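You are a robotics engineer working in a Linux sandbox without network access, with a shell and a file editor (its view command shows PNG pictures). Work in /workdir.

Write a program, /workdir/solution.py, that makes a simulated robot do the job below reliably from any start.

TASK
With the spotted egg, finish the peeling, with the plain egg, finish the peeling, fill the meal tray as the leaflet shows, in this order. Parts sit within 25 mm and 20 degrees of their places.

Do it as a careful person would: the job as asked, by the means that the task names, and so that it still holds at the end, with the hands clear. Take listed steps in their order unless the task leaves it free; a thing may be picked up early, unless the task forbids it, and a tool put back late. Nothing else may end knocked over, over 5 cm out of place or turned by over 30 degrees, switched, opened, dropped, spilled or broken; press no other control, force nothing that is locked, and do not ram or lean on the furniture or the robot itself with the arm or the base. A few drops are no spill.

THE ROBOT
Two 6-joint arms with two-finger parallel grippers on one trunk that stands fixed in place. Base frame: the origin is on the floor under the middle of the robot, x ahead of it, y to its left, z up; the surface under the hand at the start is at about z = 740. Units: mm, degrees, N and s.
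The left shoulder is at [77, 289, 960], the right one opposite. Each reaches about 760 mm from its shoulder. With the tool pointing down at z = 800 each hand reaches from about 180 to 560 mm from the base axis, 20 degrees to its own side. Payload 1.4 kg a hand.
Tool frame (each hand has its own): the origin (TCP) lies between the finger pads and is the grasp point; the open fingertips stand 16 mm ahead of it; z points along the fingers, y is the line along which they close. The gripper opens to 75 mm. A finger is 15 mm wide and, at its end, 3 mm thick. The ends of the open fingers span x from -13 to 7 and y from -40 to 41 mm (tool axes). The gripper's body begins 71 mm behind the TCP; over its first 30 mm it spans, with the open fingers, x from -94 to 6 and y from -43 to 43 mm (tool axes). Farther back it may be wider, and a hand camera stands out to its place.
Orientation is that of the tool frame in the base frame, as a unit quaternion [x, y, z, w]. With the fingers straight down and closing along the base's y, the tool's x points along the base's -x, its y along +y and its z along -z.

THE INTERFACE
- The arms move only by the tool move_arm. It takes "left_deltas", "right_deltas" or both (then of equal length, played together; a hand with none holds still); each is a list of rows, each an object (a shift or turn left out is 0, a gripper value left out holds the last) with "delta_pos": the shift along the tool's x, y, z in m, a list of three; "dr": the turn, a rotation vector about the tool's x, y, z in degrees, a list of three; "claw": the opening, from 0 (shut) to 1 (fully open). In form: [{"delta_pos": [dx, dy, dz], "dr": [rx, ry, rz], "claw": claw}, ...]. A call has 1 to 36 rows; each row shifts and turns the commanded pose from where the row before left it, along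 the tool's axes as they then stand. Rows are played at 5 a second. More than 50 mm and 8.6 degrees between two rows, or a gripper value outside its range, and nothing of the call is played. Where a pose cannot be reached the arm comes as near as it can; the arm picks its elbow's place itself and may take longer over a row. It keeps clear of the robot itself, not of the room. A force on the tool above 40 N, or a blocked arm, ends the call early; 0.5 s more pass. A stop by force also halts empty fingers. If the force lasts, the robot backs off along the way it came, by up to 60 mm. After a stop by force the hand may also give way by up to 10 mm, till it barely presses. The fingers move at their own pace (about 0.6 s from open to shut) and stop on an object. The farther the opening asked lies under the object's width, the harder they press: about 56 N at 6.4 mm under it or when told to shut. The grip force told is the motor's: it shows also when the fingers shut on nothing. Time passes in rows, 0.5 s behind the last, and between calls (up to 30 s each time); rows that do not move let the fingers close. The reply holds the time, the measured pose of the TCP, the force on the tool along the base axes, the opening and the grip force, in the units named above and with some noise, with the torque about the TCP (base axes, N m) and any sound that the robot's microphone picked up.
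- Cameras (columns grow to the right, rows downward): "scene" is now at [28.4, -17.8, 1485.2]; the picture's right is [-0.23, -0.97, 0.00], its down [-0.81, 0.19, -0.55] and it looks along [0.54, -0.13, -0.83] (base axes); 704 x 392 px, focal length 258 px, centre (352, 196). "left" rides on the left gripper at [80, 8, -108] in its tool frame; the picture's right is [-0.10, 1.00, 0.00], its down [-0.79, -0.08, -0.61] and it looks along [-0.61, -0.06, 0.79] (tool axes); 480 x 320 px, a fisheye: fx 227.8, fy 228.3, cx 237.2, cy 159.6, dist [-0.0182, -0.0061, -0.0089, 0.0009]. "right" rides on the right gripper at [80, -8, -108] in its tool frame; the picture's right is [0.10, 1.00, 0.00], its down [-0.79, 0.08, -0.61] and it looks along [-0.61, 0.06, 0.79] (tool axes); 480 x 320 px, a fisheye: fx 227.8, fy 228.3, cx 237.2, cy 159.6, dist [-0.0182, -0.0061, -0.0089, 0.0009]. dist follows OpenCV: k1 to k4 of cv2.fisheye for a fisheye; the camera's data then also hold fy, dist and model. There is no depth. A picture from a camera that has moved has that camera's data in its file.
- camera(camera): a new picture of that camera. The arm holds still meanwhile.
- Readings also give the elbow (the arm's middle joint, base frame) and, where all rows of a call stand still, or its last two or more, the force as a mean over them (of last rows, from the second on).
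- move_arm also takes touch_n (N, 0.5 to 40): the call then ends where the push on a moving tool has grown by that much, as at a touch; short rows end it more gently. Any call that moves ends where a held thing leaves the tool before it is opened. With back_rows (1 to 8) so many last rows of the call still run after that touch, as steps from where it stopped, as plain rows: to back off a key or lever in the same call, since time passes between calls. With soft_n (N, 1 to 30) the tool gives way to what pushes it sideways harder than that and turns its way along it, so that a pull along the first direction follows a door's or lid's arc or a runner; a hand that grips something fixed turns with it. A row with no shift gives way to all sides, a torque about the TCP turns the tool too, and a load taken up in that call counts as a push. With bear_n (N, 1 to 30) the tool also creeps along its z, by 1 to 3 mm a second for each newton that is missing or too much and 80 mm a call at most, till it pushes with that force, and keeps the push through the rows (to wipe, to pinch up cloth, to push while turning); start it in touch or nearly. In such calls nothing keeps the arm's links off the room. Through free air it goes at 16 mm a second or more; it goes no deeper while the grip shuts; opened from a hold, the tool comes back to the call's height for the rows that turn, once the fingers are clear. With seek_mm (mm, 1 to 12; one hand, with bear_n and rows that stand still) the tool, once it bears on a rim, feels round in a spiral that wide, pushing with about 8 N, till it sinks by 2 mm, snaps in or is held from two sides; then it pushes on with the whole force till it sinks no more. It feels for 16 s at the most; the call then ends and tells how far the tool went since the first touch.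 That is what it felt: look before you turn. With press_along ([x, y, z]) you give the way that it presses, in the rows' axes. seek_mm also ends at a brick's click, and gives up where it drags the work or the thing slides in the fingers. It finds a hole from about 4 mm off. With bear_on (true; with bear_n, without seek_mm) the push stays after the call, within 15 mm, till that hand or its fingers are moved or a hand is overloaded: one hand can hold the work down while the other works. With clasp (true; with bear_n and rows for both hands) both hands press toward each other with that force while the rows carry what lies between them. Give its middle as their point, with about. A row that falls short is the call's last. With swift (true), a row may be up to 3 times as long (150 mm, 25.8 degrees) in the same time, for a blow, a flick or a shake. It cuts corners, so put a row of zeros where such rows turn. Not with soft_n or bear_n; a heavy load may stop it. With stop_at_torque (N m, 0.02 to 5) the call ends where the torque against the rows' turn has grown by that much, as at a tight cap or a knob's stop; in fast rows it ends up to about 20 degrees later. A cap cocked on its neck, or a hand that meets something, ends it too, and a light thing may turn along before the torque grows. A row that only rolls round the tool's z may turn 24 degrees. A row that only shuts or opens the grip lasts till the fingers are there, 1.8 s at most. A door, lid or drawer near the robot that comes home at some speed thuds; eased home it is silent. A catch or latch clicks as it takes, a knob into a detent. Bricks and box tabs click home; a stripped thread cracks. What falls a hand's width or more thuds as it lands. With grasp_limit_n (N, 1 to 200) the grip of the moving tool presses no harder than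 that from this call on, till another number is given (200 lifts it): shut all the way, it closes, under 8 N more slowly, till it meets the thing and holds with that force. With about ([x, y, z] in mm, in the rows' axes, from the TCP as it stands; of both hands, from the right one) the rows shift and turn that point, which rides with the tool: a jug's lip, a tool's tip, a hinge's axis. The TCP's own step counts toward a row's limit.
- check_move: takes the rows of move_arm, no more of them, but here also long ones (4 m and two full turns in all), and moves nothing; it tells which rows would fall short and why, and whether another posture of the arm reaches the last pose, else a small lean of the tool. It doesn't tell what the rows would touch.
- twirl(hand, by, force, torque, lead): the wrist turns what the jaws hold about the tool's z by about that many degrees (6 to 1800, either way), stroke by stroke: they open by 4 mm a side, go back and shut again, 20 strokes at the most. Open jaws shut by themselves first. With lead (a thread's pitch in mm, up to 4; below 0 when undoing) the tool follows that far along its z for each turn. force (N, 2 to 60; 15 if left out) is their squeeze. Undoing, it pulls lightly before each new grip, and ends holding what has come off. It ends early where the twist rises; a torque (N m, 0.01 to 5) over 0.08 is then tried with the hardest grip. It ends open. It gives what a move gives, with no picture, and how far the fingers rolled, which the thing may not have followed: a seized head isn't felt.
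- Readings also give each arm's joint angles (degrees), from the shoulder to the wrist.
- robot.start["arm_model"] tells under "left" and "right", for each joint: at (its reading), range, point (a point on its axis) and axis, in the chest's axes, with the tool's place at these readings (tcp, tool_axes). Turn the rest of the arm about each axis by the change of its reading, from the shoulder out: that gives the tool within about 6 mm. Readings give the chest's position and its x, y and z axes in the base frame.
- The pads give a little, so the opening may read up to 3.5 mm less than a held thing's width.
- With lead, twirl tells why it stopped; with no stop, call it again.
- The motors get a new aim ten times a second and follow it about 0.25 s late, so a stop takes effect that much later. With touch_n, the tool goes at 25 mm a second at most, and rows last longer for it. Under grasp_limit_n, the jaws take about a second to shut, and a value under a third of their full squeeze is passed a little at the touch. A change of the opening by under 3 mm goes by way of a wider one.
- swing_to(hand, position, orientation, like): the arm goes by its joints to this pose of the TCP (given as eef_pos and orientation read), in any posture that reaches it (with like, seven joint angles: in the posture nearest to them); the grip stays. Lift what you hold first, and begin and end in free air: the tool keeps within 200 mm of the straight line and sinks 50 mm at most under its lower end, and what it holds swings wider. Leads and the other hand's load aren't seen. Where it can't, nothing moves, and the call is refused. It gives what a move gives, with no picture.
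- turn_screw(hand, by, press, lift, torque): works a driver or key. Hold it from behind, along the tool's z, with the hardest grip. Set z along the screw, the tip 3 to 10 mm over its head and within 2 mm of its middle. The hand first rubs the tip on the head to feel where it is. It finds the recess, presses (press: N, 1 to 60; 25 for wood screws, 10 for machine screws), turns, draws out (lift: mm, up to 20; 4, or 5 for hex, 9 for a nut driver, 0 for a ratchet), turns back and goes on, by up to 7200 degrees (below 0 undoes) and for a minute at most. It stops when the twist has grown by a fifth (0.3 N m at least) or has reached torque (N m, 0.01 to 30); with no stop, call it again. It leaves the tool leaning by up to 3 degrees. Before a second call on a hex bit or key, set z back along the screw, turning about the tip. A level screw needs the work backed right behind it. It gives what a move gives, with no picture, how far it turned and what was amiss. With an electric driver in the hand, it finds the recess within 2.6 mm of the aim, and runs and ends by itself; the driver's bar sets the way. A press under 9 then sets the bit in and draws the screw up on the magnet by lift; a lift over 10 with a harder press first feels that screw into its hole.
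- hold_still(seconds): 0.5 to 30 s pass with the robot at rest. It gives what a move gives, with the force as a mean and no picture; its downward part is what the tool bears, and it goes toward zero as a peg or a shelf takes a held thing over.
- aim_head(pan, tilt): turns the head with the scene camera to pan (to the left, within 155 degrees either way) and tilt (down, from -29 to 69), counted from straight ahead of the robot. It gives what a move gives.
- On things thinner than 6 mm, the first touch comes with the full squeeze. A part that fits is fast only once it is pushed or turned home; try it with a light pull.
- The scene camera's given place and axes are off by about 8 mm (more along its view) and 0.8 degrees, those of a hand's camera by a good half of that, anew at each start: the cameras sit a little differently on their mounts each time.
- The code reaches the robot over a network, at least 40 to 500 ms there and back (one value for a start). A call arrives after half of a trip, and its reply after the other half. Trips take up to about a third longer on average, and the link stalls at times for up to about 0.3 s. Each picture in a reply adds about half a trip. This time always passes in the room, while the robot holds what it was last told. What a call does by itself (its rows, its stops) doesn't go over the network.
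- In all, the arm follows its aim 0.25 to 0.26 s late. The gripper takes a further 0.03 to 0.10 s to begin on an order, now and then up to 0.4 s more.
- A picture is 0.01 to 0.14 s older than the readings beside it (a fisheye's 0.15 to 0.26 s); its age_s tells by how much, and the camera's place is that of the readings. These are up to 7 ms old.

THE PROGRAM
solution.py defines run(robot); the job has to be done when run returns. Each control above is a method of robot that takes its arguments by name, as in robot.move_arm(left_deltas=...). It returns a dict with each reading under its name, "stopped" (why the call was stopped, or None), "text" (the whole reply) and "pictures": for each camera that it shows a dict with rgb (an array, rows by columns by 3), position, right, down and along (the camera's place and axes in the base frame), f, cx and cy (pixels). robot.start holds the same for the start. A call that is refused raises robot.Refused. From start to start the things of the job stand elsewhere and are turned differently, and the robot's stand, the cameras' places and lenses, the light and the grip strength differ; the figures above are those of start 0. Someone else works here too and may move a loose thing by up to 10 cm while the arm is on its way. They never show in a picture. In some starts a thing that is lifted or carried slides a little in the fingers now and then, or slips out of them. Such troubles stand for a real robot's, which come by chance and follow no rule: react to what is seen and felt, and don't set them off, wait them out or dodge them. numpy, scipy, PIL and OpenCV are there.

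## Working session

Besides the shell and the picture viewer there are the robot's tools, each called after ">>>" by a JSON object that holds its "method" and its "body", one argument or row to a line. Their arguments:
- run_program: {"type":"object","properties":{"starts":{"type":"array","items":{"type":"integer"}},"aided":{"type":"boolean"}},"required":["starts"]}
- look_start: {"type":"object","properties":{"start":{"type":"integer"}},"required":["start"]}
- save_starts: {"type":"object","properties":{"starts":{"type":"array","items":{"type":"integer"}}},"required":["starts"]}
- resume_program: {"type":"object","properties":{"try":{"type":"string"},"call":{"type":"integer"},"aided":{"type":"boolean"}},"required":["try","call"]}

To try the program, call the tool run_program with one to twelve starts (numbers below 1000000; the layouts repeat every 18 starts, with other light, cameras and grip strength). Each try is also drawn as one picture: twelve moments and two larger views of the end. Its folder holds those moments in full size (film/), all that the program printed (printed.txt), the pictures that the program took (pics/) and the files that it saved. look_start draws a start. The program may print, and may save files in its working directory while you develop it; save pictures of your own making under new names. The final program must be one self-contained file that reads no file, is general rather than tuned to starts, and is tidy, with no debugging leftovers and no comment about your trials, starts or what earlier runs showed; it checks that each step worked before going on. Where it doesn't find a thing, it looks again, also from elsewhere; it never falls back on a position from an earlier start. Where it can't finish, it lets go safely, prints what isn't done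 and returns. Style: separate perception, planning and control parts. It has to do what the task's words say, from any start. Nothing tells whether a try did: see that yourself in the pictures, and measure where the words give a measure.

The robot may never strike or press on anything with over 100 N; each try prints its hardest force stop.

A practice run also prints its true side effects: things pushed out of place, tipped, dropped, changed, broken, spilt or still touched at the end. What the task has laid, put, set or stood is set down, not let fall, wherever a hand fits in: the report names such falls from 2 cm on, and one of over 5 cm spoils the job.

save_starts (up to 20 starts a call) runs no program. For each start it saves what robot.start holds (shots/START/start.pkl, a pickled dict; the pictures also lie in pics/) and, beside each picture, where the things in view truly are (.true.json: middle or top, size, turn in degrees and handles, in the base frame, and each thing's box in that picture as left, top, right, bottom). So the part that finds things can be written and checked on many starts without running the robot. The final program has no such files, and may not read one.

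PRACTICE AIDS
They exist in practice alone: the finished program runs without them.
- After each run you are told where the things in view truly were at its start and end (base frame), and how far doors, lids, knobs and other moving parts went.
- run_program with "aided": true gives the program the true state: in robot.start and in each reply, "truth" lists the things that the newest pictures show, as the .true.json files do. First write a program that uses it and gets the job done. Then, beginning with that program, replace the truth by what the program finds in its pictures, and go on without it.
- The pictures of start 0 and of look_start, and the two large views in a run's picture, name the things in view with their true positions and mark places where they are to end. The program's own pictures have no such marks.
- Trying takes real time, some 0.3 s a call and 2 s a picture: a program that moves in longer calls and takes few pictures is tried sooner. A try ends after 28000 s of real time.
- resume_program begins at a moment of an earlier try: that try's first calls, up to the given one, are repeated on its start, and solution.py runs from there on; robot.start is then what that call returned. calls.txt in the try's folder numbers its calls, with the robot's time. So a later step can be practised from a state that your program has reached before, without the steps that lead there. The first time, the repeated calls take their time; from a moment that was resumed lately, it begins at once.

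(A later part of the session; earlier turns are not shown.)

```bash
cd /workdir && cat src/d_control.py
```

```text
# ======================================================================
# Control
# ======================================================================

OUTWARD_DRIFT = 0.35    # of the hand, for each mm that its command lies below it


class Setback(Exception):
    """A step did not go as planned; the job looks again and retries."""
    tries_used = 1


class Lost(Setback):
    """A thing is not where it was thought to be."""
    reason = 'is not where it was expected'

    def __init__(self, thing):
        super().__init__(f'the {thing.name} {self.reason}')
        self.thing = thing


class Stuck(Lost):
    """No move can be planned with a thing where it is thought to be; another look seldom helps."""
    reason = 'leaves no way to go on'
    tries_used = 7


def require(*things):
    for thing in things:
        if thing.pose is None:
            raise Lost(thing)


class Arm:
    """One arm with its gripper and camera. Its poses are true ones: the readings with `bias` added."""

    def __init__(self, robot, hand):
        self.robot, self.hand = robot, hand
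        self.bias = np.zeros(6)
        self.calibrated = False
        self.mounts = []            # measured errors of the camera's place on the hand
        self.shunned = []           # poses at which the present step met a setback
        self.tint = TABLE_TINT
        self._take(robot.start)
        self.command = self.reading
        self.trim = np.zeros(6)     # what the command must be ahead of the pose, for sag and friction

    def _take(self, reply):
        self.reading = shift(reply[self.hand + '_eef_pos'])
        self.reading[:3, :3] = Rotation.from_quat(reply[self.hand + '_orientation']).as_matrix()
        self.opening = reply[self.hand + '_opening']

    @property
    def pose(self):
        return nudged(self.reading, self.bias)

    @property
    def aim(self):
        """The pose that the arm was last told to take."""
        return nudged(nudged(self.command, -self.trim), self.bias)

    def reach_margin(self, tools):
        return reach_margin(self.hand, nudged(tools, -self.bias))

    def _within_reach(self, commands):
        inward = unit((arm_base(self.hand) - at(commands)) * [1, 1, 0])
        for _ in range(25):
            commands = shift(inward * (joints(self.hand, commands)[1] < 0.3)[:, None]) @ commands
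        return commands

    def _play(self, commands, opening=None, **options):
        """Send a row for each commanded pose."""
        rows, before = [], self.command
        for command in commands:
            step = step_between(np.eye(4), inverse(before) @ command)
            count = int(max(norm(step[:3]) / 49, norm(step[3:]) / 8.4)) + 1
            for pose in nudged(np.eye(4), np.outer(np.arange(count), step / count)):
                rows.append({'delta_pos': (pose[:3, :3].T @ step[:3] / count / 1000).tolist(), 'dr': (step[3:] / count).tolist()})
            before = command
        if opening is not None:
            rows[0]['claw'] = float(np.clip(opening / FULL_OPENING, 0, 1))
        for first in range(0, len(rows), 36):
            try:
                reply = self.robot.move_arm(**{self.hand + '_deltas': rows[first:first + 36]}, **options)
            except self.robot.Refused as refusal:
                raise Setback(f'a move of the {self.hand} arm was refused: {refusal}') from refusal
            self._take(reply)
            if reply['stopped'] or 'out of reach' in reply['text']:
                self.command, self.trim = self.reading, np.zeros(6)
                raise Setback(f"the {self.hand} arm stopped: {reply['stopped'] or 'out of reach'}")
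        self.command = commands[-1]

    def follow(self, path, opening=None):
        self._play(self._within_reach(nudged(nudged(path, -self.bias), self.trim)), opening)

    def take_up_slack(self):
        """Carry the present lag of the arm over to the moves that follow."""
        self.trim = step_between(self.reading, self.command)

    def go(self, goal, pace, opening=None):
        """Go straight to a pose."""
        self.follow(straight(self.aim, goal, pace), opening)

    def settle(self, goal, tolerance=1.3, axes=(1, 1, 1)):
        """Correct the command until the tool is at a pose, along the given base axes."""
        for _ in range(3):
            miss = step_between(self.pose, goal) * np.r_[axes, 1, 1, 1]
            if norm(miss[:3]) < tolerance:
                return
            self.trim = (self.trim + 0.9 * miss).clip([-14] * 3 + [-4] * 3, [14] * 3 + [4] * 3)
            self.go(goal, 8)

    def come_over(self, goal, height, opening=None):
        """Come to rest exactly above a pose, from somewhat higher up."""
        self.take_up_slack()
        above = dot(at(self.pose) - at(goal), way_up(goal))
        if norm(at(raised(goal, above)) - at(self.pose)) > 3 or angle_between(self.pose, goal) > 3:
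            self.go(raised(goal, max(above, height)), 15, opening)
        self.go(raised(goal, height), 15, opening)
        self.settle(raised(goal, height), 2.0, (1, 1, 0))

    def come_down(self, goal):
        """Come down on a pose from just above it."""
        self.take_up_slack()
        above = dot(at(self.pose) - at(goal), way_up(goal))
        if norm(at(raised(goal, above)) - at(self.pose)) > 1.5:
            self.go(raised(goal, above), 8)
            self.settle(raised(goal, above), 1.5, (1, 1, 0))
        self.go(goal, 9)

    def rise(self, height, pace=15):
        self.go(raised(self.pose, height), pace)

    def set_fingers(self, opening, rows=3):
        self._play([self.command] * rows, opening)

    def grip(self, force):
        self._play([self.command] * 2, 0, grasp_limit_n=force)
        self.wait_for_fingers()

    def wait_for_fingers(self):
        for _ in range(5):
            before = self.opening
            self._play([self.command] * 2)
            if abs(self.opening - before) < 0.6:
                return

    def _pressing(self, pose, depth):
        """The aim with which the tool presses straight down at a pose. The soft joints
        give way outward under a load, so that aim lies inward as well as below."""
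        inward = unit((arm_base(self.hand) - at(pose)) * [1, 1, 0])
        return shift(depth * (OUTWARD_DRIFT * inward - Z)) @ pose

    def stroke_down(self, length, enough):
        """Push the hand down step by step, for a length or until `enough()`; returns how far it went."""
        start, gone, depth = self.pose, 0.0, 5.0
        while gone < length and depth < 36 and not enough():
            depth += 4
            self.go(self._pressing(shift(-gone * Z) @ start, depth), 6)
            gone, depth = at(start)[2] - at(self.pose)[2], depth + gone - (at(start)[2] - at(self.pose)[2])
        self.go(self.pose, 12)
        return gone

    def scour(self, pose, depth, sway):
        """Press what is held on the floor at a pose, and draw it to and fro along the closing line."""
        self.take_up_slack()
        pressed, across = self._pressing(pose, depth), sway * unit(pose[:3, 1] * [1, 1, 0])
        for side in (0, 1, -1, 1, -1, 0):
            self.go(shift(side * across) @ pressed, 12)
        self.go(pose, 12)

    def draw(self, start, end, depth):
        """Press the fingers on something at one pose, draw them to another and lift them."""
        self.take_up_slack()
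        self.go(shift(12 * Z) @ start, 12)
        self.settle(shift(12 * Z) @ start, 2.0)
        self.take_up_slack()
        self.go(self._pressing(start, depth), 8)
        self.go(self._pressing(end, depth), 7)
        self.go(shift(HOVER * Z) @ self.pose, 15)

    def look(self):
        """A view of the hand's camera once it is steady, with the hand itself marked as hidden."""
        for _ in range(4):
            before = self.reading
            self._play([self.command])
            if norm(step_between(before, self.reading) * [1, 1, 1, 3, 3, 3]) < 2.5:
                break
        picture = self.robot.camera(camera=self.hand)['pictures'][self.hand]
        view = View(picture, camera_pose(picture), self.tint)
        self.tint = view.tint
        mount = inverse(self.reading) @ view.pose
        if len(self.mounts) < 5 and self.opening > FULL_OPENING - 1.5:
            error = mount_error(view, self.reading)
            if error is not None:
                self.mounts.append(step_between(mount, inverse(self.reading) @ nudged(view.pose, error)))
        view.pose = self.pose @ nudged(mount, np.median(self.mounts or [np.zeros(6)], 0))
        hide_hand(view, self.pose, self.opening)
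        return view

    def correct(self, step):
        """Add a measured error of the tool's pose to the bias."""
        self.bias = step_between(self.reading, nudged(self.pose, step))
```

```bash
cd /workdir && sed -n 305,356p src/c_planning.py; echo -------; cat src/e_job.py
```

```text
    move = None
    for some in np.array_split(np.argsort(grasps.cost), 1 + len(grasps.cost) * len(places.cost) // 30000):
        grasp, place = combinations(some, np.arange(len(places.cost)))
        holds = inverse(thing.pose) @ grasps.tool
        cost = grasps.cost[grasp] + places.cost[place]
        worthwhile = (cost < bound) & (dot(places.pose[place, 2, :3], holds[grasp, :3, 2]) < -0.45)
        grasp, place, cost = grasp[worthwhile], place[worthwhile], cost[worthwhile]
        tools = places.pose[place] @ holds[grasp]
        cost = cost + posture_cost(arm, tools)
        for batch in np.array_split(np.argsort(cost), 1 + len(cost) // 300):
            batch = batch[cost[batch] < bound]
            if not len(batch):
                break
            total = cost[batch] + crowding_cost(table, thing, tools[batch], grasps.width[grasp[batch]], places.play, -1.0)
            if total.min() < bound:
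                best = batch[total.argmin()]
                move, bound = Move(arm, grasps[grasp[best]], tools[best], total.min()), total.min() - 0.2
    return move


def plan_move(table, arm, thing, grasps, places, bound=np.inf):
    """The cheapest move of a thing from where it lies to one of the places, or None."""
    move = None
    for least, some in feasible_grasps(table, arm, thing, grasps):
        if not len(places.cost) or least + places.cost.min() >= bound:
            break
        move = best_place(table, arm, thing, some, places, bound) or move
        bound = bound if move is None else move.cost - 0.3
    return move


def cheapest(arms, plan):
    """The cheapest of the moves that plan(arm, bound) gives, or None."""
    best = None
    for arm in arms:
        best = plan(arm, np.inf if best is None else best.cost) or best
    return best


def free_places(table, thing, positions, yaws, cost_of, most=120):
    """The cheapest level poses among these at which a food can lie by itself outside the tray, and their costs."""
    positions = np.array([table.at_rest(thing.kind, position) for position in positions.reshape(-1, 3)
                          if not table.tray.covers(position) and (thing.kind is EGG or not table.dish.covers(position))])
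    which, yaw = combinations(np.arange(len(positions)), yaws)
    poses = level(positions[which], yaw)
    around = distance_to_room(table, transform(poses, ring_round(thing.kind, 8)), top=False).min(-1)
    cost = 3 * shortfall(np.minimum(side_room(table, thing, poses), around), 35, 4)
    poses, cost = poses[np.isfinite(cost)], cost[np.isfinite(cost)]
    cost = cost + cost_of(poses)
    keep = np.argsort(cost)[:min(most, np.isfinite(cost).sum())]
    return poses[keep], cost[keep]

-------

# ======================================================================
# The job
# ======================================================================

HEAD_AIMS = ((-5, 56), (-25, 50), (15, 50), (-5, 66))
LAST_LOOK = 28.0            # height above a grasp from which the hand aims for the last time
CARRY_HEIGHT = 44.0
RUB_FORCE, EGG_FORCE, FIRM_FORCE, SCOUR_FORCE, FAR_FORCE = 2, 8, 15, 20, 30
SCOUR_DEPTHS = (19, 25)     # how far the command lies below the floor for a first and a second try
DRAW_DEPTH, SCOOP_DEPTH = 20, 8
SHELL_AREA = 450.0          # the least that shows of a loose piece, in mm²
SHELL_THICKNESS = 1.7       # what a piece adds to the opening once it is loose under a pad


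class Job:
    def __init__(self, robot):
        self.robot = robot
        self.table = Table()
        self.arms = [Arm(robot, hand) for hand in SIDE]
        self.active = self.arms[0]      # the arm that moved last
        self.held = None                # the thing in its hand
        self.hold = None                # the pose of that thing in the tool's frame
        self.held_width = 0.0
        self.setback = None             # the setback that is still to be recovered from
        self.shown = []                 # the things that the last look showed
        self.peeled = []

    # ------------------------------------------------------------ moving about

    def travel(self, arm, goal, opening=FULL_OPENING):
        """Take an arm over the things to a pose, with the other arm out of the way."""
        for other in self.arms:
            if other is not arm:
                self.park(other)
        self.fly(arm, goal, opening)

    def fly(self, arm, goal, opening=FULL_OPENING):
        self.active = arm
        if self.held is None:
            arm.trim = np.zeros(6)
            arm.follow(plan_path(self.table, arm, goal, opening), opening)
        else:
            arm.trim = np.r_[3 * Z, 0, 0, 0]
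            arm.follow(plan_path(self.table, arm, goal, arm.opening, self.held))
            self.track(arm)

    def is_parked(self, arm):
        return norm(at(arm.pose) - at(parking(arm.hand))) < 40

    def park(self, *arms):
        for arm in arms:
            if not self.is_parked(arm):
                self.fly(arm, parking(arm.hand))

    def track(self, arm):
        """Let the held thing's pose follow the hand."""
        if self.held is not None:
            self.held.pose = arm.pose @ self.hold

    def is_holding(self, arm):
        return self.held is not None and arm.opening > self.held_width - 14

    # ------------------------------------------------------------ looking

    def wide_views(self):
        """Views of the whole table: the scene camera's with several aims, then those of the hands."""
        for pan, tilt in HEAD_AIMS:
            self.park(*self.arms)
            self.robot.aim_head(pan=pan, tilt=tilt)
            picture = self.robot.camera(camera='scene')['pictures']['scene']
            yield View(picture, camera_pose(picture))
        for arm in self.arms:
            for tool in lookouts(arm.hand):
                self.travel(arm, tool)
                yield arm.look()

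    def find_all(self):
        """Look over the table, from one place after another, until everything has been seen."""
        table = self.table
        for view in self.wide_views():
            survey(view, table, [thing for thing in table.everything if thing.pose is None])
            if table.things == table.everything:
                return

    def look(self, arm, *wanted):
        """Look with a hand's camera, and correct the arm and the things near it. The wanted things must show."""
        view, tool = arm.look(), arm.pose
        if self.held is not None:
            if not self.is_holding(arm):
                raise Setback(f'the {self.held.name} has slipped out')
            self.track(arm)
            pose = fit_held(view, self.held, tool)
            if pose is not None:
                self.held.pose, self.hold = pose, inverse(tool) @ pose
            hide_food(view, self.held)
        self.shown, error = inspect(view, self.table, tool, (4, 2) if arm.calibrated else (8, 3), wanted, self.held)
        arm.correct(error)
        arm.calibrated |= any(thing.kind in HOLLOWS for thing in self.shown)
        self.track(arm)
        for thing in wanted:
            if thing not in self.shown:
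                raise Lost(thing)
        return view.moved(arm.pose @ inverse(tool))

    def overlook(self, thing, *more):
        """A view from above that shows a thing, and maybe more."""
        require(thing, *more)
        move = cheapest(self.arms, lambda arm, bound: viewpoint(arm, thing, bound))
        if move is None:
            raise Setback(f'the {thing.name} is out of reach')
        self.travel(move.arm, move.place)
        return self.look(move.arm, thing, *more)

    def examine(self, *things):
        """Like overlook, from other sides if need be; None if no view shows the things."""
        views = []
        return views[0] if self.persist(lambda: views.append(self.overlook(*things)), lambda: views, 4) else None

    def seek(self, thing):
        """Look for a lost thing where it last was, then wherever a wide view shows one like it."""
        def is_there():
            with suppress(Setback):
                self.overlook(thing)
                return True

        last, ruled_out = thing.pose, []
        if is_there():
            return
        for view in self.wide_views():
            if not survey(view, self.table, [thing], ruled_out):
                continue
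            if thing.pose is last or is_there():
                return
            ruled_out.append(at(thing.pose))
            if last is None:
                thing.pose = None
            else:
                note_pose(self.table, thing, last)
                last = thing.pose

    # ------------------------------------------------------------ gripping

    def approach(self, thing, move, plan, above=raised, opening=FULL_OPENING):
        """Bring the hand over a thing, and return the move as `plan(arm, bound)` renews it after each look."""
        arm = move.arm
        for looks in range(6):
            self.travel(arm, above(move.grasp.tool), opening)
            self.look(arm, thing)
            move = plan(arm, np.inf)
            if move is None:
                raise Setback(f'no way to get at the {thing.name}')
            if is_close(arm.pose, above(move.grasp.tool), looks):
                return move
        raise Setback(f'the hand did not come to rest over the {thing.name}')

    def reach_for(self, thing, move, plan):
        """Bring the open fingers just above a thing, and aim them for the last time."""
        move = self.approach(thing, move, plan)
        grasp, before = move.grasp, thing.pose
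        move.arm.come_over(grasp.tool, LAST_LOOK, grasp.width + 2 * grasp.gap)
        self.look(move.arm, thing)
        if norm(at(thing.pose) - at(before)) > 12:
            raise Setback(f'the {thing.name} has moved')
        grasp.tool = shift(at(thing.pose) - at(before)) @ grasp.tool
        return move

    def pick_up(self, thing, grasps_of, places_for, force):
        """Take a thing with a grasp that suits one of the places that `places_for(arm, fine)` gives;
        returns the move, or None if no arm has one."""
        def plan(arm, bound):
            return plan_move(self.table, arm, thing, grasps_of(thing), places_for(arm, False), bound)

        move = cheapest(self.arms, plan)
        if move is None:
            return None
        move = self.reach_for(thing, move, plan)
        arm, grasp = move.arm, move.grasp
        arm.come_down(grasp.tool)
        arm.settle(grasp.tool, 2.0)
        if is_scoop(grasp.tool):
            arm.go(shift(-SCOOP_DEPTH * Z) @ grasp.tool, 8)
        arm.grip(force)
        if not -9 < arm.opening - grasp.width < 7:
            raise Setback(f'the fingers did not close on the {thing.name}')
        self.held, self.hold, self.held_width = thing, gripped(thing, arm.pose), arm.opening
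        arm.rise(CARRY_HEIGHT, 10)
        self.track(arm)
        return move

    def placing(self, arm, places_for):
        """The tool's pose for the best of the places that the held thing can be brought to."""
        grasp = Grasps(arm.pose[None], np.array([arm.opening + 1]), np.array([RELEASE_GAP]), np.zeros(1))
        move = best_place(self.table, arm, self.held, grasp, places_for(arm, True))
        if move is None:
            raise Setback(f'no room to set the {self.held.name} down')
        return move.place

    def carry(self, arm, place, places_for, *vessel):
        """Carry the held thing over a place, renewing that after each look; returns the place."""
        for looks in range(5):
            self.travel(arm, raised(place, CARRY_HEIGHT))
            self.look(arm, *vessel)
            place = self.placing(arm, places_for)
            if is_close(arm.pose, raised(place, CARRY_HEIGHT), looks):
                break
        return place

    def lay_down(self, arm, place, places_for, *vessel):
        """Set the held thing down at the best of the places, and see where it has come to rest."""
        thing = self.held
        place = self.carry(arm, place, places_for, *vessel)
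        arm.come_over(place, LAST_LOOK)
        arm.come_down(raised(place, -2))
        self.let_go(arm, release_opening(self.table, thing, arm.pose, arm.opening + 1.5))
        self.look(arm, thing)

    def let_go(self, arm, opening):
        """Open the fingers as far as there is room, lift the hand if it is among the things, and open it fully."""
        self.track(arm)
        if self.held is not None:
            note_pose(self.table, self.held, self.held.pose)
            self.held = None
        arm.set_fingers(opening)
        if at(arm.pose)[2] < TABLE_Z + 75:
            arm.rise(HOVER + 10)
        arm.set_fingers(FULL_OPENING, 2)

    def transfer(self, thing, places_for, *vessel, far=False):
        """Move a thing to one of the places; False if no arm can."""
        force = EGG_FORCE if thing.kind is EGG else FAR_FORCE if far else FIRM_FORCE
        move = self.pick_up(thing, far_grasps_for if far else grasps_for, places_for, force)
        if move is not None:
            self.lay_down(move.arm, move.place, places_for, *vessel)
        return move is not None

    def draw_nearer(self, thing):
        """Draw a thing that is too far to grip a little nearer, with the fingers laid on top of it; False if no arm can."""
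        def plan(arm, bound):
            return plan_draw(self.table, arm, thing, bound)

        move = cheapest(self.arms, plan)
        if move is None:
            return False
        move = self.approach(thing, move, plan, lambda tool: shift(HOVER * Z) @ tool, 0.0)
        move.arm.draw(move.grasp.tool, move.place, DRAW_DEPTH)
        self.look(move.arm, thing)
        return True

    # ------------------------------------------------------------ setbacks

    def set_aside(self, arm):
        """Set the held thing down at the nearest free place."""
        self.track(arm)
        if at(self.held.pose)[2] < TABLE_Z + CARRY_HEIGHT:
            arm.rise(CARRY_HEIGHT, 10)
            self.track(arm)
        places = spare_places(self.table, self.held)
        self.lay_down(arm, self.placing(arm, lambda arm, fine: places), lambda arm, fine: places)

    def recover(self):
        """After a setback: set down what is held, lift the hand clear, and find what was lost."""
        arm, thing = self.active, self.held
        arm.shunned.append(arm.pose)
        arm.wait_for_fingers()
        if self.is_holding(arm):
            self.set_aside(arm)
        else:
            self.let_go(arm, arm.opening + 10)
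            if thing is not None:
                self.look(arm, thing)
        if isinstance(self.setback, Lost):
            self.seek(self.setback.thing)
        self.setback = None

    def persist(self, step, done, tries):
        """Repeat a step until it is done, with a recovery after each setback."""
        for arm in self.arms:
            arm.shunned = []
        while tries > 0:
            try:
                if self.setback is not None:
                    self.recover()
                if not done():
                    step()
                if done():
                    return True
                tries -= 1
            except Setback as setback:
                print('Setback:', setback)
                self.setback = setback
                tries -= setback.tries_used
        return False

    # ------------------------------------------------------------ peeling

    def scour_egg(self, egg, piece, work):
        """Take an egg up and rub a piece of its shell off on the floor of the dish, until that is seen to lie there."""
        table = self.table

        def scouring(arm, fine):
            return scouring_places(table, arm, egg, piece)

        def resting(arm, fine):
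            return resting_places(table, arm, egg)

        move = self.pick_up(egg, side_grasps, scouring, SCOUR_FORCE)
        if move is None:
            return self.turn_egg(egg)
        arm = move.arm
        spot = self.carry(arm, move.place, scouring, table.dish) @ self.hold
        hover, before = arm.pose, litter_at(table, at(spot)[None], 36)

        def came_off():
            return litter_at(table, at(spot)[None], 36) > before + SHELL_AREA

        for depth in SCOUR_DEPTHS:
            place = spot @ inverse(self.hold)
            arm.come_over(place, LAST_LOOK)
            arm.scour(place, depth, SCOUR_SWAY + 5)
            work[piece] -= 0.3 if piece == UNDERSIDE else 0.2
            arm.go(hover, 12)
            self.look(arm)
            if came_off():
                work[piece] = 0
                break
        self.lay_down(arm, self.placing(arm, resting), resting, table.dish)
        if came_off():
            work[piece] = 0

    def turn_egg(self, egg):
        """Lay an egg that can't be worked on where it is at a better place in the dish."""
        if not (self.transfer(egg, lambda arm, fine: resting_places(self.table, arm, egg), self.table.dish)
                or self.bring_nearer(egg)):
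            raise Stuck(egg)

    def rub_flanks(self, egg, work):
        """Slide the lightly shut fingers down an egg's flanks, until both pieces are felt to come loose and part them."""
        def plan(arm, bound):
            return plan_rub(self.table, arm, egg, bound)

        move = cheapest(self.arms, plan) if self.table.dish.covers(at(egg.pose)) else None
        if move is None:
            return self.turn_egg(egg)
        move = self.reach_for(egg, move, plan)
        arm, top = move.arm, raised(move.grasp.tool, RUB_TO - RUB_FROM - 1)
        arm.come_down(top)
        for _ in range(3):
            arm.settle(top, 2.0)
            arm.grip(RUB_FORCE)
            if not -6 < arm.opening - move.grasp.width < 7:
                raise Setback(f'the fingers did not close on the {egg.name}')
            parted = arm.opening + 1.6 * SHELL_THICKNESS
            work[FLANKS] -= arm.stroke_down(RUB_TO - RUB_FROM, lambda: arm.opening > parted) / 25
            if arm.opening > parted:
                work[FLANKS] = 0
            if work[FLANKS] <= 0:
                break
            arm.set_fingers(arm.opening + 8)
            arm.go(top, 8)
        self.let_go(arm, release_opening(self.table, egg, arm.pose, arm.opening + 1.5))
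        self.look(arm, egg)

    def peel(self, egg):
        """Take the shell off an egg. A piece is done with once it was seen or felt to come loose,
        or has been rubbed several times as far as a piece needs."""
        work = dict.fromkeys((UNDERSIDE, CAP, FLANKS), 1.0)

        def step():
            require(self.table.dish, egg)
            piece = next(piece for piece in work if work[piece] > 0)
            if piece == FLANKS:
                self.rub_flanks(egg, work)
            else:
                self.scour_egg(egg, piece, work)

        if self.persist(step, lambda: max(work.values()) <= 0, 24):
            self.peeled.append(egg)
        return egg in self.peeled

    # ------------------------------------------------------------ filling the tray

    def bring_nearer(self, thing):
        """Carry a thing that is hard to get at to a handier spot, or draw it there; False if no arm can."""
        nearer = nearer_places(self.table, thing)
        return self.transfer(thing, lambda arm, fine: nearer, far=thing.kind.period == 180) or self.draw_nearer(thing)

    def serve(self, food):
        """Take a food to its place, by way of other spots if no arm can do it in one move."""
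        table = self.table

        def places(arm, fine):
            return places_near(table, food, meal_place(table, food), arm.hand, fine)

        def step():
            require(table.tray, food)
            if self.transfer(food, places, table.tray):
                return
            relay = relay_places(table, self.arms, food, meal_place(table, food))
            if relay is None:
                raise Stuck(table.tray)
            if not (self.transfer(food, lambda arm, fine: relay) or self.bring_nearer(food)):
                raise Stuck(food)

        self.persist(step, lambda: is_served(table, food, 17, 15), 20)

    def check_tray(self):
        """Look at each food from above; returns those that don't lie well within the bounds of their places."""
        table = self.table
        unchecked = list(table.foods)
        while unchecked:
            food = unchecked.pop(0)
            if is_served(table, food, 60, 90) and self.examine(food, table.tray) is not None:
                unchecked = [food for food in unchecked if food not in self.shown or not is_served(table, food, 15, 13)]
        return [food for food in table.foods if not is_served(table, food, 19, 16)]

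    def fill_tray(self):
        table = self.table
        view = self.examine(table.tray)
        if view is None:
            return
        table.tray.pose = tray_direction(view, table.tray.pose)
        nearer_roll_first(table)
        astray = table.foods
        for _ in range(3):
            for food in astray:
                self.serve(food)
            astray = self.check_tray()
            if not astray:
                return

    # ------------------------------------------------------------ from start to end

    def work(self):
        table = self.table
        self.persist(self.find_all, lambda: table.things == table.everything, 1)
        self.examine(table.dish, *table.eggs)
        if all(self.peel(egg) for egg in table.eggs):
            self.fill_tray()

    def withdraw(self):
        """Leave both hands empty and clear of the table."""
        def clear():
            return self.held is None and all(map(self.is_parked, self.arms))

        def lower_and_open():
            arm = self.active
            if self.held is not None:
                self.track(arm)
                arm.go(shift(self.table.at_rest(self.held.kind, at(self.held.pose)) - at(self.held.pose)) @ arm.pose, 6)
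            self.let_go(arm, arm.opening + 10)

        for _ in range(3):
            if self.persist(lambda: self.park(*self.arms), clear, 3):
                return
            self.setback = None
            self.persist(lower_and_open, lambda: self.held is None, 1)

    def report(self):
        undone = [f'the {egg.name} is not peeled' for egg in self.table.eggs if egg not in self.peeled]
        undone += [f'the {food.name} is not in its place' for food in self.table.foods if not is_served(self.table, food, 25, 20)]
        print('Not done: ' + '; '.join(undone) + '.' if undone else 'Both eggs are peeled and the tray is filled.')


def run(robot):
    job = Job(robot)
    job.work()
    job.withdraw()
    job.report()
```

```bash
cd /workdir && sed -n 1,340p src/b_perception.py
```

```text
# ======================================================================
# Perception
# ======================================================================

TABLE_TINT = np.array([-0.20, 0.21])    # log(red / green), log(blue / green) where steel is neutral
WORK_AREA = np.array([[200.0, -680.0], [920.0, 520.0]])
SEARCH_REACH = 130.0                    # how far from its last place a hand's camera looks for a thing


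def camera_pose(picture):
    u, _, vt = np.linalg.svd(np.array([picture['right'], picture['down'], picture['along']], float).T)
    T = shift(picture['position'])
    T[:3, :3] = u @ vt
    return T


def sample(image, pixels):
    """Values of an image at pixel places; zero outside it."""
    return map_coordinates(np.asarray(image, np.float32), [pixels[..., 1], pixels[..., 0]], order=1, cval=0)


class View:
    """One picture with its camera's model and its colours."""

    def __init__(self, picture, pose, tint=TABLE_TINT):
        self.rgb = np.asarray(picture['rgb'])[..., :3]
        self.pose = pose
        self.focal = np.array([picture['f'], picture.get('fy', picture['f'])], float)
        self.centre = np.array([picture['cx'], picture['cy']], float)
        self.fisheye = np.array(picture['dist'], float) if picture.get('model') == 'fisheye' else None
        smooth = cv2.GaussianBlur(self.rgb.astype(np.float32), (0, 0), 0.6)
        self.brightness = smooth.max(-1)
        self.log_brightness = np.log(self.brightness + 6)
        logs = np.log(smooth + 6)
        ratios = logs[..., [0, 2]] - logs[..., [1]]
        self.tint = self._table_tint(ratios, tint)
        self.red, self.blue = np.moveaxis(ratios - self.tint + TABLE_TINT, -1, 0)
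        black = (self.brightness < 12) | ((self.brightness < 50) & (np.hypot(self.red, self.blue) < 0.14))
        self.seen = cv2.dilate(black.astype(np.uint8), np.ones((3, 3))) == 0

    def _table_tint(self, ratios, fallback):
        """The table's colour in this picture, which gives the white balance."""
        rows, columns = (grid.astype(int) for grid in combinations(*(np.arange(0, n, 4) for n in ratios.shape[:2])))
        pixels = np.c_[columns, rows]
        ground = self.on_plane(pixels, TABLE_Z)[:, :2]
        usable = ((ground > WORK_AREA[0]) & (ground < WORK_AREA[1])).all(1) & (self.brightness[rows, columns] > 40)
        colours = ratios[rows, columns][usable]
        blueness = colours[:, 1] - colours[:, 0]
        blueness[colours[:, 1] < -0.04] = 0
        if np.sum(blueness > 0.18) < 120:
            return fallback
        return np.median(colours[blueness > np.percentile(blueness[blueness > 0.18], 80) - 0.06], 0)

    def moved(self, change):
        """The same picture with its camera's pose changed."""
        other = copy(self)
        other.pose = change @ self.pose
        return other

    def _distort(self, angle):
        return 1 + np.polyval(np.r_[self.fisheye[::-1], 0], angle ** 2)

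    def project(self, points):
        local = (points - at(self.pose)) @ self.pose[:3, :3]
        if self.fisheye is None:
            return local[..., :2] / np.maximum(local[..., 2:], 1e-3) * self.focal + self.centre
        angle = np.minimum(np.arctan2(norm(local[..., :2]), local[..., 2]), 1.5)
        return unit(local[..., :2]) * (angle * self._distort(angle))[..., None] * self.focal + self.centre

    def rays(self, pixels):
        plane = (pixels - self.centre) / self.focal
        if self.fisheye is None:
            local = unit(np.concatenate([plane, np.ones_like(plane[..., :1])], -1))
        else:
            angle = norm(plane)
            for _ in range(6):
                angle = norm(plane) / self._distort(angle)
            local = np.concatenate([unit(plane) * np.sin(angle)[..., None], np.cos(angle)[..., None]], -1)
        return local @ self.pose[:3, :3].T

    def along_to_plane(self, directions, z):
        return at(self.pose) + directions * (z - at(self.pose)[2]) / np.minimum(directions[..., 2:], -1e-3)

    def on_plane(self, pixels, z):
        return self.along_to_plane(self.rays(pixels), z)

    def hide(self, points, margin=2):
        """Mark what lies behind a convex body as not seen."""
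        mask = np.zeros(self.seen.shape, np.uint8)
        cv2.fillPoly(mask, [np.round(self.project(silhouette(self, points)[0])).astype(np.int32)], 1)
        self.seen = self.seen & (cv2.dilate(mask, np.ones((2 * margin + 1,) * 2)) == 0)

    @cached_property
    def orange(self):
        """Egg shell, tempeh and tangerine, with spots and glints filled in."""
        orange = (ramp(self.red - self.blue, 0.2, 0.55) * ramp(self.red, 0.02, 0.16)
                  * ramp(self.red + self.blue, 0.5, 0.3))
        return cv2.morphologyEx(orange, cv2.MORPH_CLOSE, np.ones((3, 3))) if self.fisheye is not None else orange

    @cached_property
    def pale(self):
        """Egg white, the inside of loose shell, steel and paper."""
        return ramp(self.red, -0.3, -0.08) * ramp(self.blue, 0.14, 0.06) * (1 - self.orange)

    def colour_of(self, kind):
        """How well each pixel's colour suits a kind, from 0 to 1."""
        red, blue = self.red, self.blue
        if kind is TRAY:
            return ramp(np.hypot(red, blue), 0.27, 0.05)
        if kind is PLATTER:
            return ramp(np.hypot(red - 0.07, blue + 0.13), 0.27, 0.05)
        if kind is DISH:
            return ramp(red + blue, -0.05, -0.45) * ramp(red - blue, 0.2, 0.05)
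        if kind is ROLL:
            return ramp(red + blue, -0.08, -0.5) * ramp(red, 0.14, 0.02) * ramp(red - blue, -0.05, 0.15)
        if kind is TUB:
            return ramp(red + blue, 0.08, 0.7)
        if kind is EGG:
            return self.orange + 0.5 * self.pale
        return self.orange


# ---------------------------------------------------------------- outlines

def silhouette(view, points, spacing=3.0):
    """Evenly spaced points on the silhouette of a convex body, and its direction there."""
    offsets = points - at(view.pose)
    ahead = unit(unit(offsets).mean(0))
    across = unit(np.cross(ahead, np.eye(3)[np.argmin(abs(ahead))]))
    flat = np.c_[offsets @ across, offsets @ np.cross(ahead, across)] / np.maximum(offsets @ ahead, 1.0)[:, None]
    hull = cv2.convexHull((flat * 1000).astype(np.float32), returnPoints=False)[:, 0]
    return along_loop(points[hull], spacing)


def along_loop(corners, spacing):
    loop = np.vstack([corners, corners[:1]])
    run = np.r_[0, np.cumsum(norm(np.diff(loop, axis=0)))]
    stations = np.linspace(0, run[-1], max(24, int(run[-1] / spacing)), endpoint=False)

    def point(where):
        return np.stack([np.interp(where % run[-1], run, column) for column in loop.T], -1)

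    return point(stations), unit(point(stations + 1.5) - point(stations - 1.5))


def image_normals(view, points, directions, inside):
    """Pixels of points on an edge, and the unit normals there that lead away from `inside`."""
    pixels = view.project(points)
    tangents = unit(view.project(points + directions) - pixels)
    normals = np.c_[tangents[:, 1], -tangents[:, 0]]
    away = pixels - view.project(points + 2 * unit(inside - points))
    return pixels, normals * np.where(dot(normals, away) < 0, -1, 1)[:, None]


def find_steps(image, seen, pixels, normals, reach, least, either_way=False):
    """Along each normal, the place where the image falls most steeply; and which places count."""
    offsets = np.arange(-reach - 2.5, reach + 2.6, 0.5)
    line = pixels[:, None] + normals[:, None] * offsets[:, None]
    kernel = np.array([1, 2, 2, 2, 0, -2, -2, -2, -1]) / 7
    window = np.lib.stride_tricks.sliding_window_view
    fall = window(sample(image, line), len(kernel), axis=1) @ kernel
    fall = abs(fall) if either_way else fall
    fall[~window(sample(seen, line) > 0.99, len(kernel), axis=1).all(-1)] = np.nan
    offsets = offsets[4:-4]
    peak = np.nan_to_num(fall * (1 - 0.3 * (offsets / reach) ** 2)).argmax(1).clip(1, len(offsets) - 2)
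    before, top, after = (fall[np.arange(len(pixels)), peak + k] for k in (-1, 0, 1))
    found = (top > least) & (top > 0.95 * before) & (top > 0.95 * after)
    fine = np.nan_to_num(0.25 * (before - after) / np.minimum(before - 2 * top + after, -1e-6)).clip(-0.5, 0.5)
    return pixels + normals * (offsets[peak] + fine)[:, None], found


def tray_seams(pose):
    """Points, directions and middles of the edges of the tray's compartments."""
    _, _, corner, hollows = HOLLOWS[TRAY]
    for x, y, length, width in hollows:
        loop = transform(pose, rounded_rectangle(length, width, corner, TRAY.half[2]) + [x, y, 0])
        yield (*along_loop(loop, 8.0), loop.mean(0))


def in_sight(view, pixels, normals):
    return np.minimum(sample(view.seen, pixels - 3 * normals), sample(view.seen, pixels + 3 * normals)) > 0.99


def outline_edges(view, kind, pose, reach):
    """Points on a thing's outline, the picture's edges near them, the normals there,
    which edges were found, and how surely each should show."""
    body = transform(pose, kind.outline)
    points, directions = silhouette(view, body, max(2.5, kind.size[0] / 55))
    pixels, normals = image_normals(view, points, directions, body.mean(0))
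    visible = in_sight(view, pixels, normals)
    if kind is not EGG:
        edges, found = find_steps(view.colour_of(kind), view.seen, pixels, normals, reach, 0.15)
        return points, edges, normals, found, visible
    edges, found = find_steps(view.orange, view.seen, pixels, normals, reach, 0.3)
    bare = is_bare(transform(inverse(pose), points))
    white_edges, white_found = find_steps(view.red, view.seen, pixels, normals, min(reach, 3), 0.1)
    edges[bare], found[bare] = white_edges[bare], white_found[bare]
    return points, edges, normals, found, visible * np.where(bare & ~found, 0.3, 1)


def inner_edges(view, kind, pose, reach):
    """Like outline_edges, for the edges within the outline: the tray's seams and the edge of an egg's shell."""
    if kind is TRAY and reach <= 4:
        for points, directions, middle in tray_seams(pose):
            pixels, normals = image_normals(view, points, directions, middle)
            edges, found = find_steps(view.log_brightness, view.seen, pixels, normals, reach, 0.06, True)
            yield points[found], edges[found], normals[found]
    if kind is EGG:
        corners = SHELL_EDGE * [0.7, 1]
        run = np.r_[0, np.cumsum(norm(np.diff(corners, axis=0)))]
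        around, from_tip = (np.interp(np.arange(0, run[-1], 6), run, column) for column in SHELL_EDGE.T)
        points, outward = on_egg(around, from_tip)
        points, outward = transform(pose, points), transform(attitude(pose), outward)
        directions = unit(np.gradient(points, axis=0))
        pixels, normals = image_normals(view, points, directions, points + np.cross(outward, directions))
        edges, found = find_steps(view.orange, view.seen, pixels, normals, reach, 0.3, True)
        found &= dot(outward, unit(at(view.pose) - points)) > 0.45
        yield points[found], edges[found], normals[found]


@dataclass
class Fit:
    pose: np.ndarray
    agreeing: float     # share of the visible outline that lies on an edge
    visible: float      # share of the outline that is visible


def fit_outline(view, kind, guess, spread, reaches=(7, 4, 2.5, 2)):
    """Move a guessed pose until the kind's outline lies on the picture's edges.
    `spread` holds the likely errors of the guess: three shifts and three turns."""
    step = np.zeros(6)
    firmness = np.diag(1 / np.square(spread, dtype=float))
    for reach in reaches:
        pose = nudged(guess, step)
        points, edges, normals, found, visible = outline_edges(view, kind, pose, reach)
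        parts = [(points[found], edges[found], normals[found]), *inner_edges(view, kind, pose, reach)]
        points, edges, normals = (np.vstack(column) for column in zip(*parts))
        local = transform(inverse(pose), points)
        softness = max(0.6, reach / 4)
        for _ in range(5):
            trials = nudged(guess, step + np.vstack([np.zeros(6), 0.05 * np.eye(6)]))
            misses = dot(view.project(transform(trials, local)) - edges, normals)
            slopes = (misses[1:] - misses[0]) / 0.05
            weighted = slopes * min(0.4, 12 / (len(points) + 1)) / (softness ** 2 + misses[0] ** 2)
            step = step - np.linalg.solve(weighted @ slopes.T + firmness, weighted @ misses[0] + firmness @ step)
    agreeing = np.sum(abs(misses[0, :found.sum()]) < 1 + view.focal[0] / norm(at(guess) - at(view.pose)))
    return Fit(nudged(guess, step), min(1.0, agreeing / max(visible.sum(), 1)), visible.mean())


# ---------------------------------------------------------------- searching

def footprint(view, body, grid):
    """Mask of the grid points that a convex body covers in the picture."""
    cell = grid[1, 0, 0] - grid[0, 0, 0]
    shadow = (view.along_to_plane(unit(body - at(view.pose)), grid[0, 0, 2]) - grid[0, 0])[:, 1::-1] / cell
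    mask = np.zeros(grid.shape[:2], np.uint8)
    cv2.fillConvexPoly(mask, cv2.convexHull(np.round(shadow.clip(-999, 999) * 16).astype(np.int32)), 1, shift=4)
    return mask


def correlate(image, template):
    return cv2.filter2D(image.astype(np.float32), -1, template.astype(np.float32), borderType=cv2.BORDER_CONSTANT)


def behind_leaflet(view, leaflet, points):
    """Which points the leaflet, with its printed foods, hides from the camera."""
    face = inverse(leaflet @ turn(Y, LEAFLET_LEAN))
    points, camera = transform(face, points), at(face @ view.pose)
    share = camera[0] / np.minimum(camera[0] - points[..., :1], -1e-6)
    crossing = camera + share * (points - camera)
    return (points[..., 0] > 0) & (abs(crossing[..., 1]) < LEAFLET_WIDTH / 2 + 10) & (crossing[..., 2] < LEAFLET_LENGTH + 10)


def search(view, kind, middle, reach, leaflet=None, most=4):
    """Level poses within `reach` of `middle` whose silhouette has the kind's colour, best first."""
    cell = (5.0 if kind in HOLLOWS else 2.5) * (1 if view.fisheye is not None else 1.3)
    radius = 1.25 * np.hypot(*kind.half[:2]) + 18
    grid = ground_grid(middle, np.add(reach, radius), cell)
    pixels = view.project(grid)
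    seen = sample(view.seen, pixels)
    if leaflet is not None:
        seen *= ~behind_leaflet(view, leaflet, grid)
    colour = sample(view.colour_of(kind), pixels) * seen
    patch = ground_grid(middle, radius, cell)
    yaws = np.arange(0, min(kind.period, 180), {ROLL: 10, TEMPEH: 15, EGG: 30}.get(kind, 6)) if kind.period else [0]
    scores = []
    for yaw in yaws:
        inside = footprint(view, transform(level(middle, yaw), kind.outline), patch)
        ring = cv2.dilate(inside, np.ones((7, 7))) - cv2.dilate(inside, np.ones((3, 3)))
        scores.append(correlate(2 * colour - seen, inside / inside.sum())
                      - 0.7 * correlate(ramp(colour, 0.5, 1), ring / ring.sum()))
    best = np.where((abs(grid - middle)[..., :2] <= reach).all(-1), np.max(scores, 0), -1)
    hits = []
    while len(hits) < most and best.max() > 0.05:
        spot = np.unravel_index(best.argmax(), best.shape)
        pose = level(grid[spot], yaws[np.argmax([score[spot] for score in scores])])
        hits.append((float(best[spot]), pose))
        best[(abs(transform(inverse(pose), grid)) < 1.3 * kind.half).all(-1)] = -1
    return hits


def tray_direction(view, pose):
    """The empty tray's pose or the same turned half round, whichever leaves the floors free of edges."""
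    steepness = np.hypot(*np.gradient(view.log_brightness))
    floors = ground_grid(np.zeros(3), TRAY.half[:2], 4.0).reshape(-1, 3)
    floors = floors[hollow_distance(TRAY, floors + 100 * Z) < -16]

    def roughness(candidate):
        pixels = view.project(transform(candidate, floors))
        return dot(sample(steepness, pixels), sample(view.seen, pixels)) / (sample(view.seen, pixels).sum() + 1)

    return min((pose, pose @ turn(Z, 180)), key=roughness)


def leaflet_points(across, up):
    """Points on the leaflet's face (its own frame) from shares of its half width and its length."""
    lean = np.radians(LEAFLET_LEAN)
    up = np.asarray(up) * LEAFLET_LENGTH
    return np.c_[up * np.sin(lean), np.asarray(across) * LEAFLET_WIDTH / 2, up * np.cos(lean)]


def find_leaflet(view):
    """Pose of the leaflet: a pale board with the blue table before it and beside its foot."""
    face = leaflet_points(*combinations(np.linspace(-0.96, 0.96, 9), [0.03, 0.15, 0.4, 0.9]))
    around = np.vstack([leaflet_points(np.linspace(-1, 1, 16), np.zeros(16)) - 14 * X,
                        leaflet_points(*combinations([-1.05, 1.05], [0.02, 0.06, 0.1, 0.15, 0.2]))])
    blue = cv2.GaussianBlur(ramp(view.blue - view.red, 0.12, 0.3), (0, 0), 1)
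    paper = cv2.GaussianBlur(view.pale * ramp(view.brightness / np.percentile(view.brightness, 97), 0.4, 0.9), (0, 0), 1)
    best, span, count = np.array([780.0, -80.0, 0.0]), np.array([180.0, 450.0, 30.0]), (19, 31, 11)
    for _ in range(3):
        x, y, yaw = combinations(*(np.linspace(b - s, b + s, n) for b, s, n in zip(best, span, count)))
        poses = level(np.c_[x, y, np.full(len(x), TABLE_Z)], yaw)
        score = (sample(paper - blue, view.project(transform(poses, face))).mean(1)
                 + sample(blue, view.project(transform(poses, around))).mean(1))
        best, span, count = np.c_[x, y, yaw][score.argmax()], 3 * span / count, (9, 9, 9)
    return poses[score.argmax()] if score.max() > 0.9 else None


# ---------------------------------------------------------------- eggs and their shell
```

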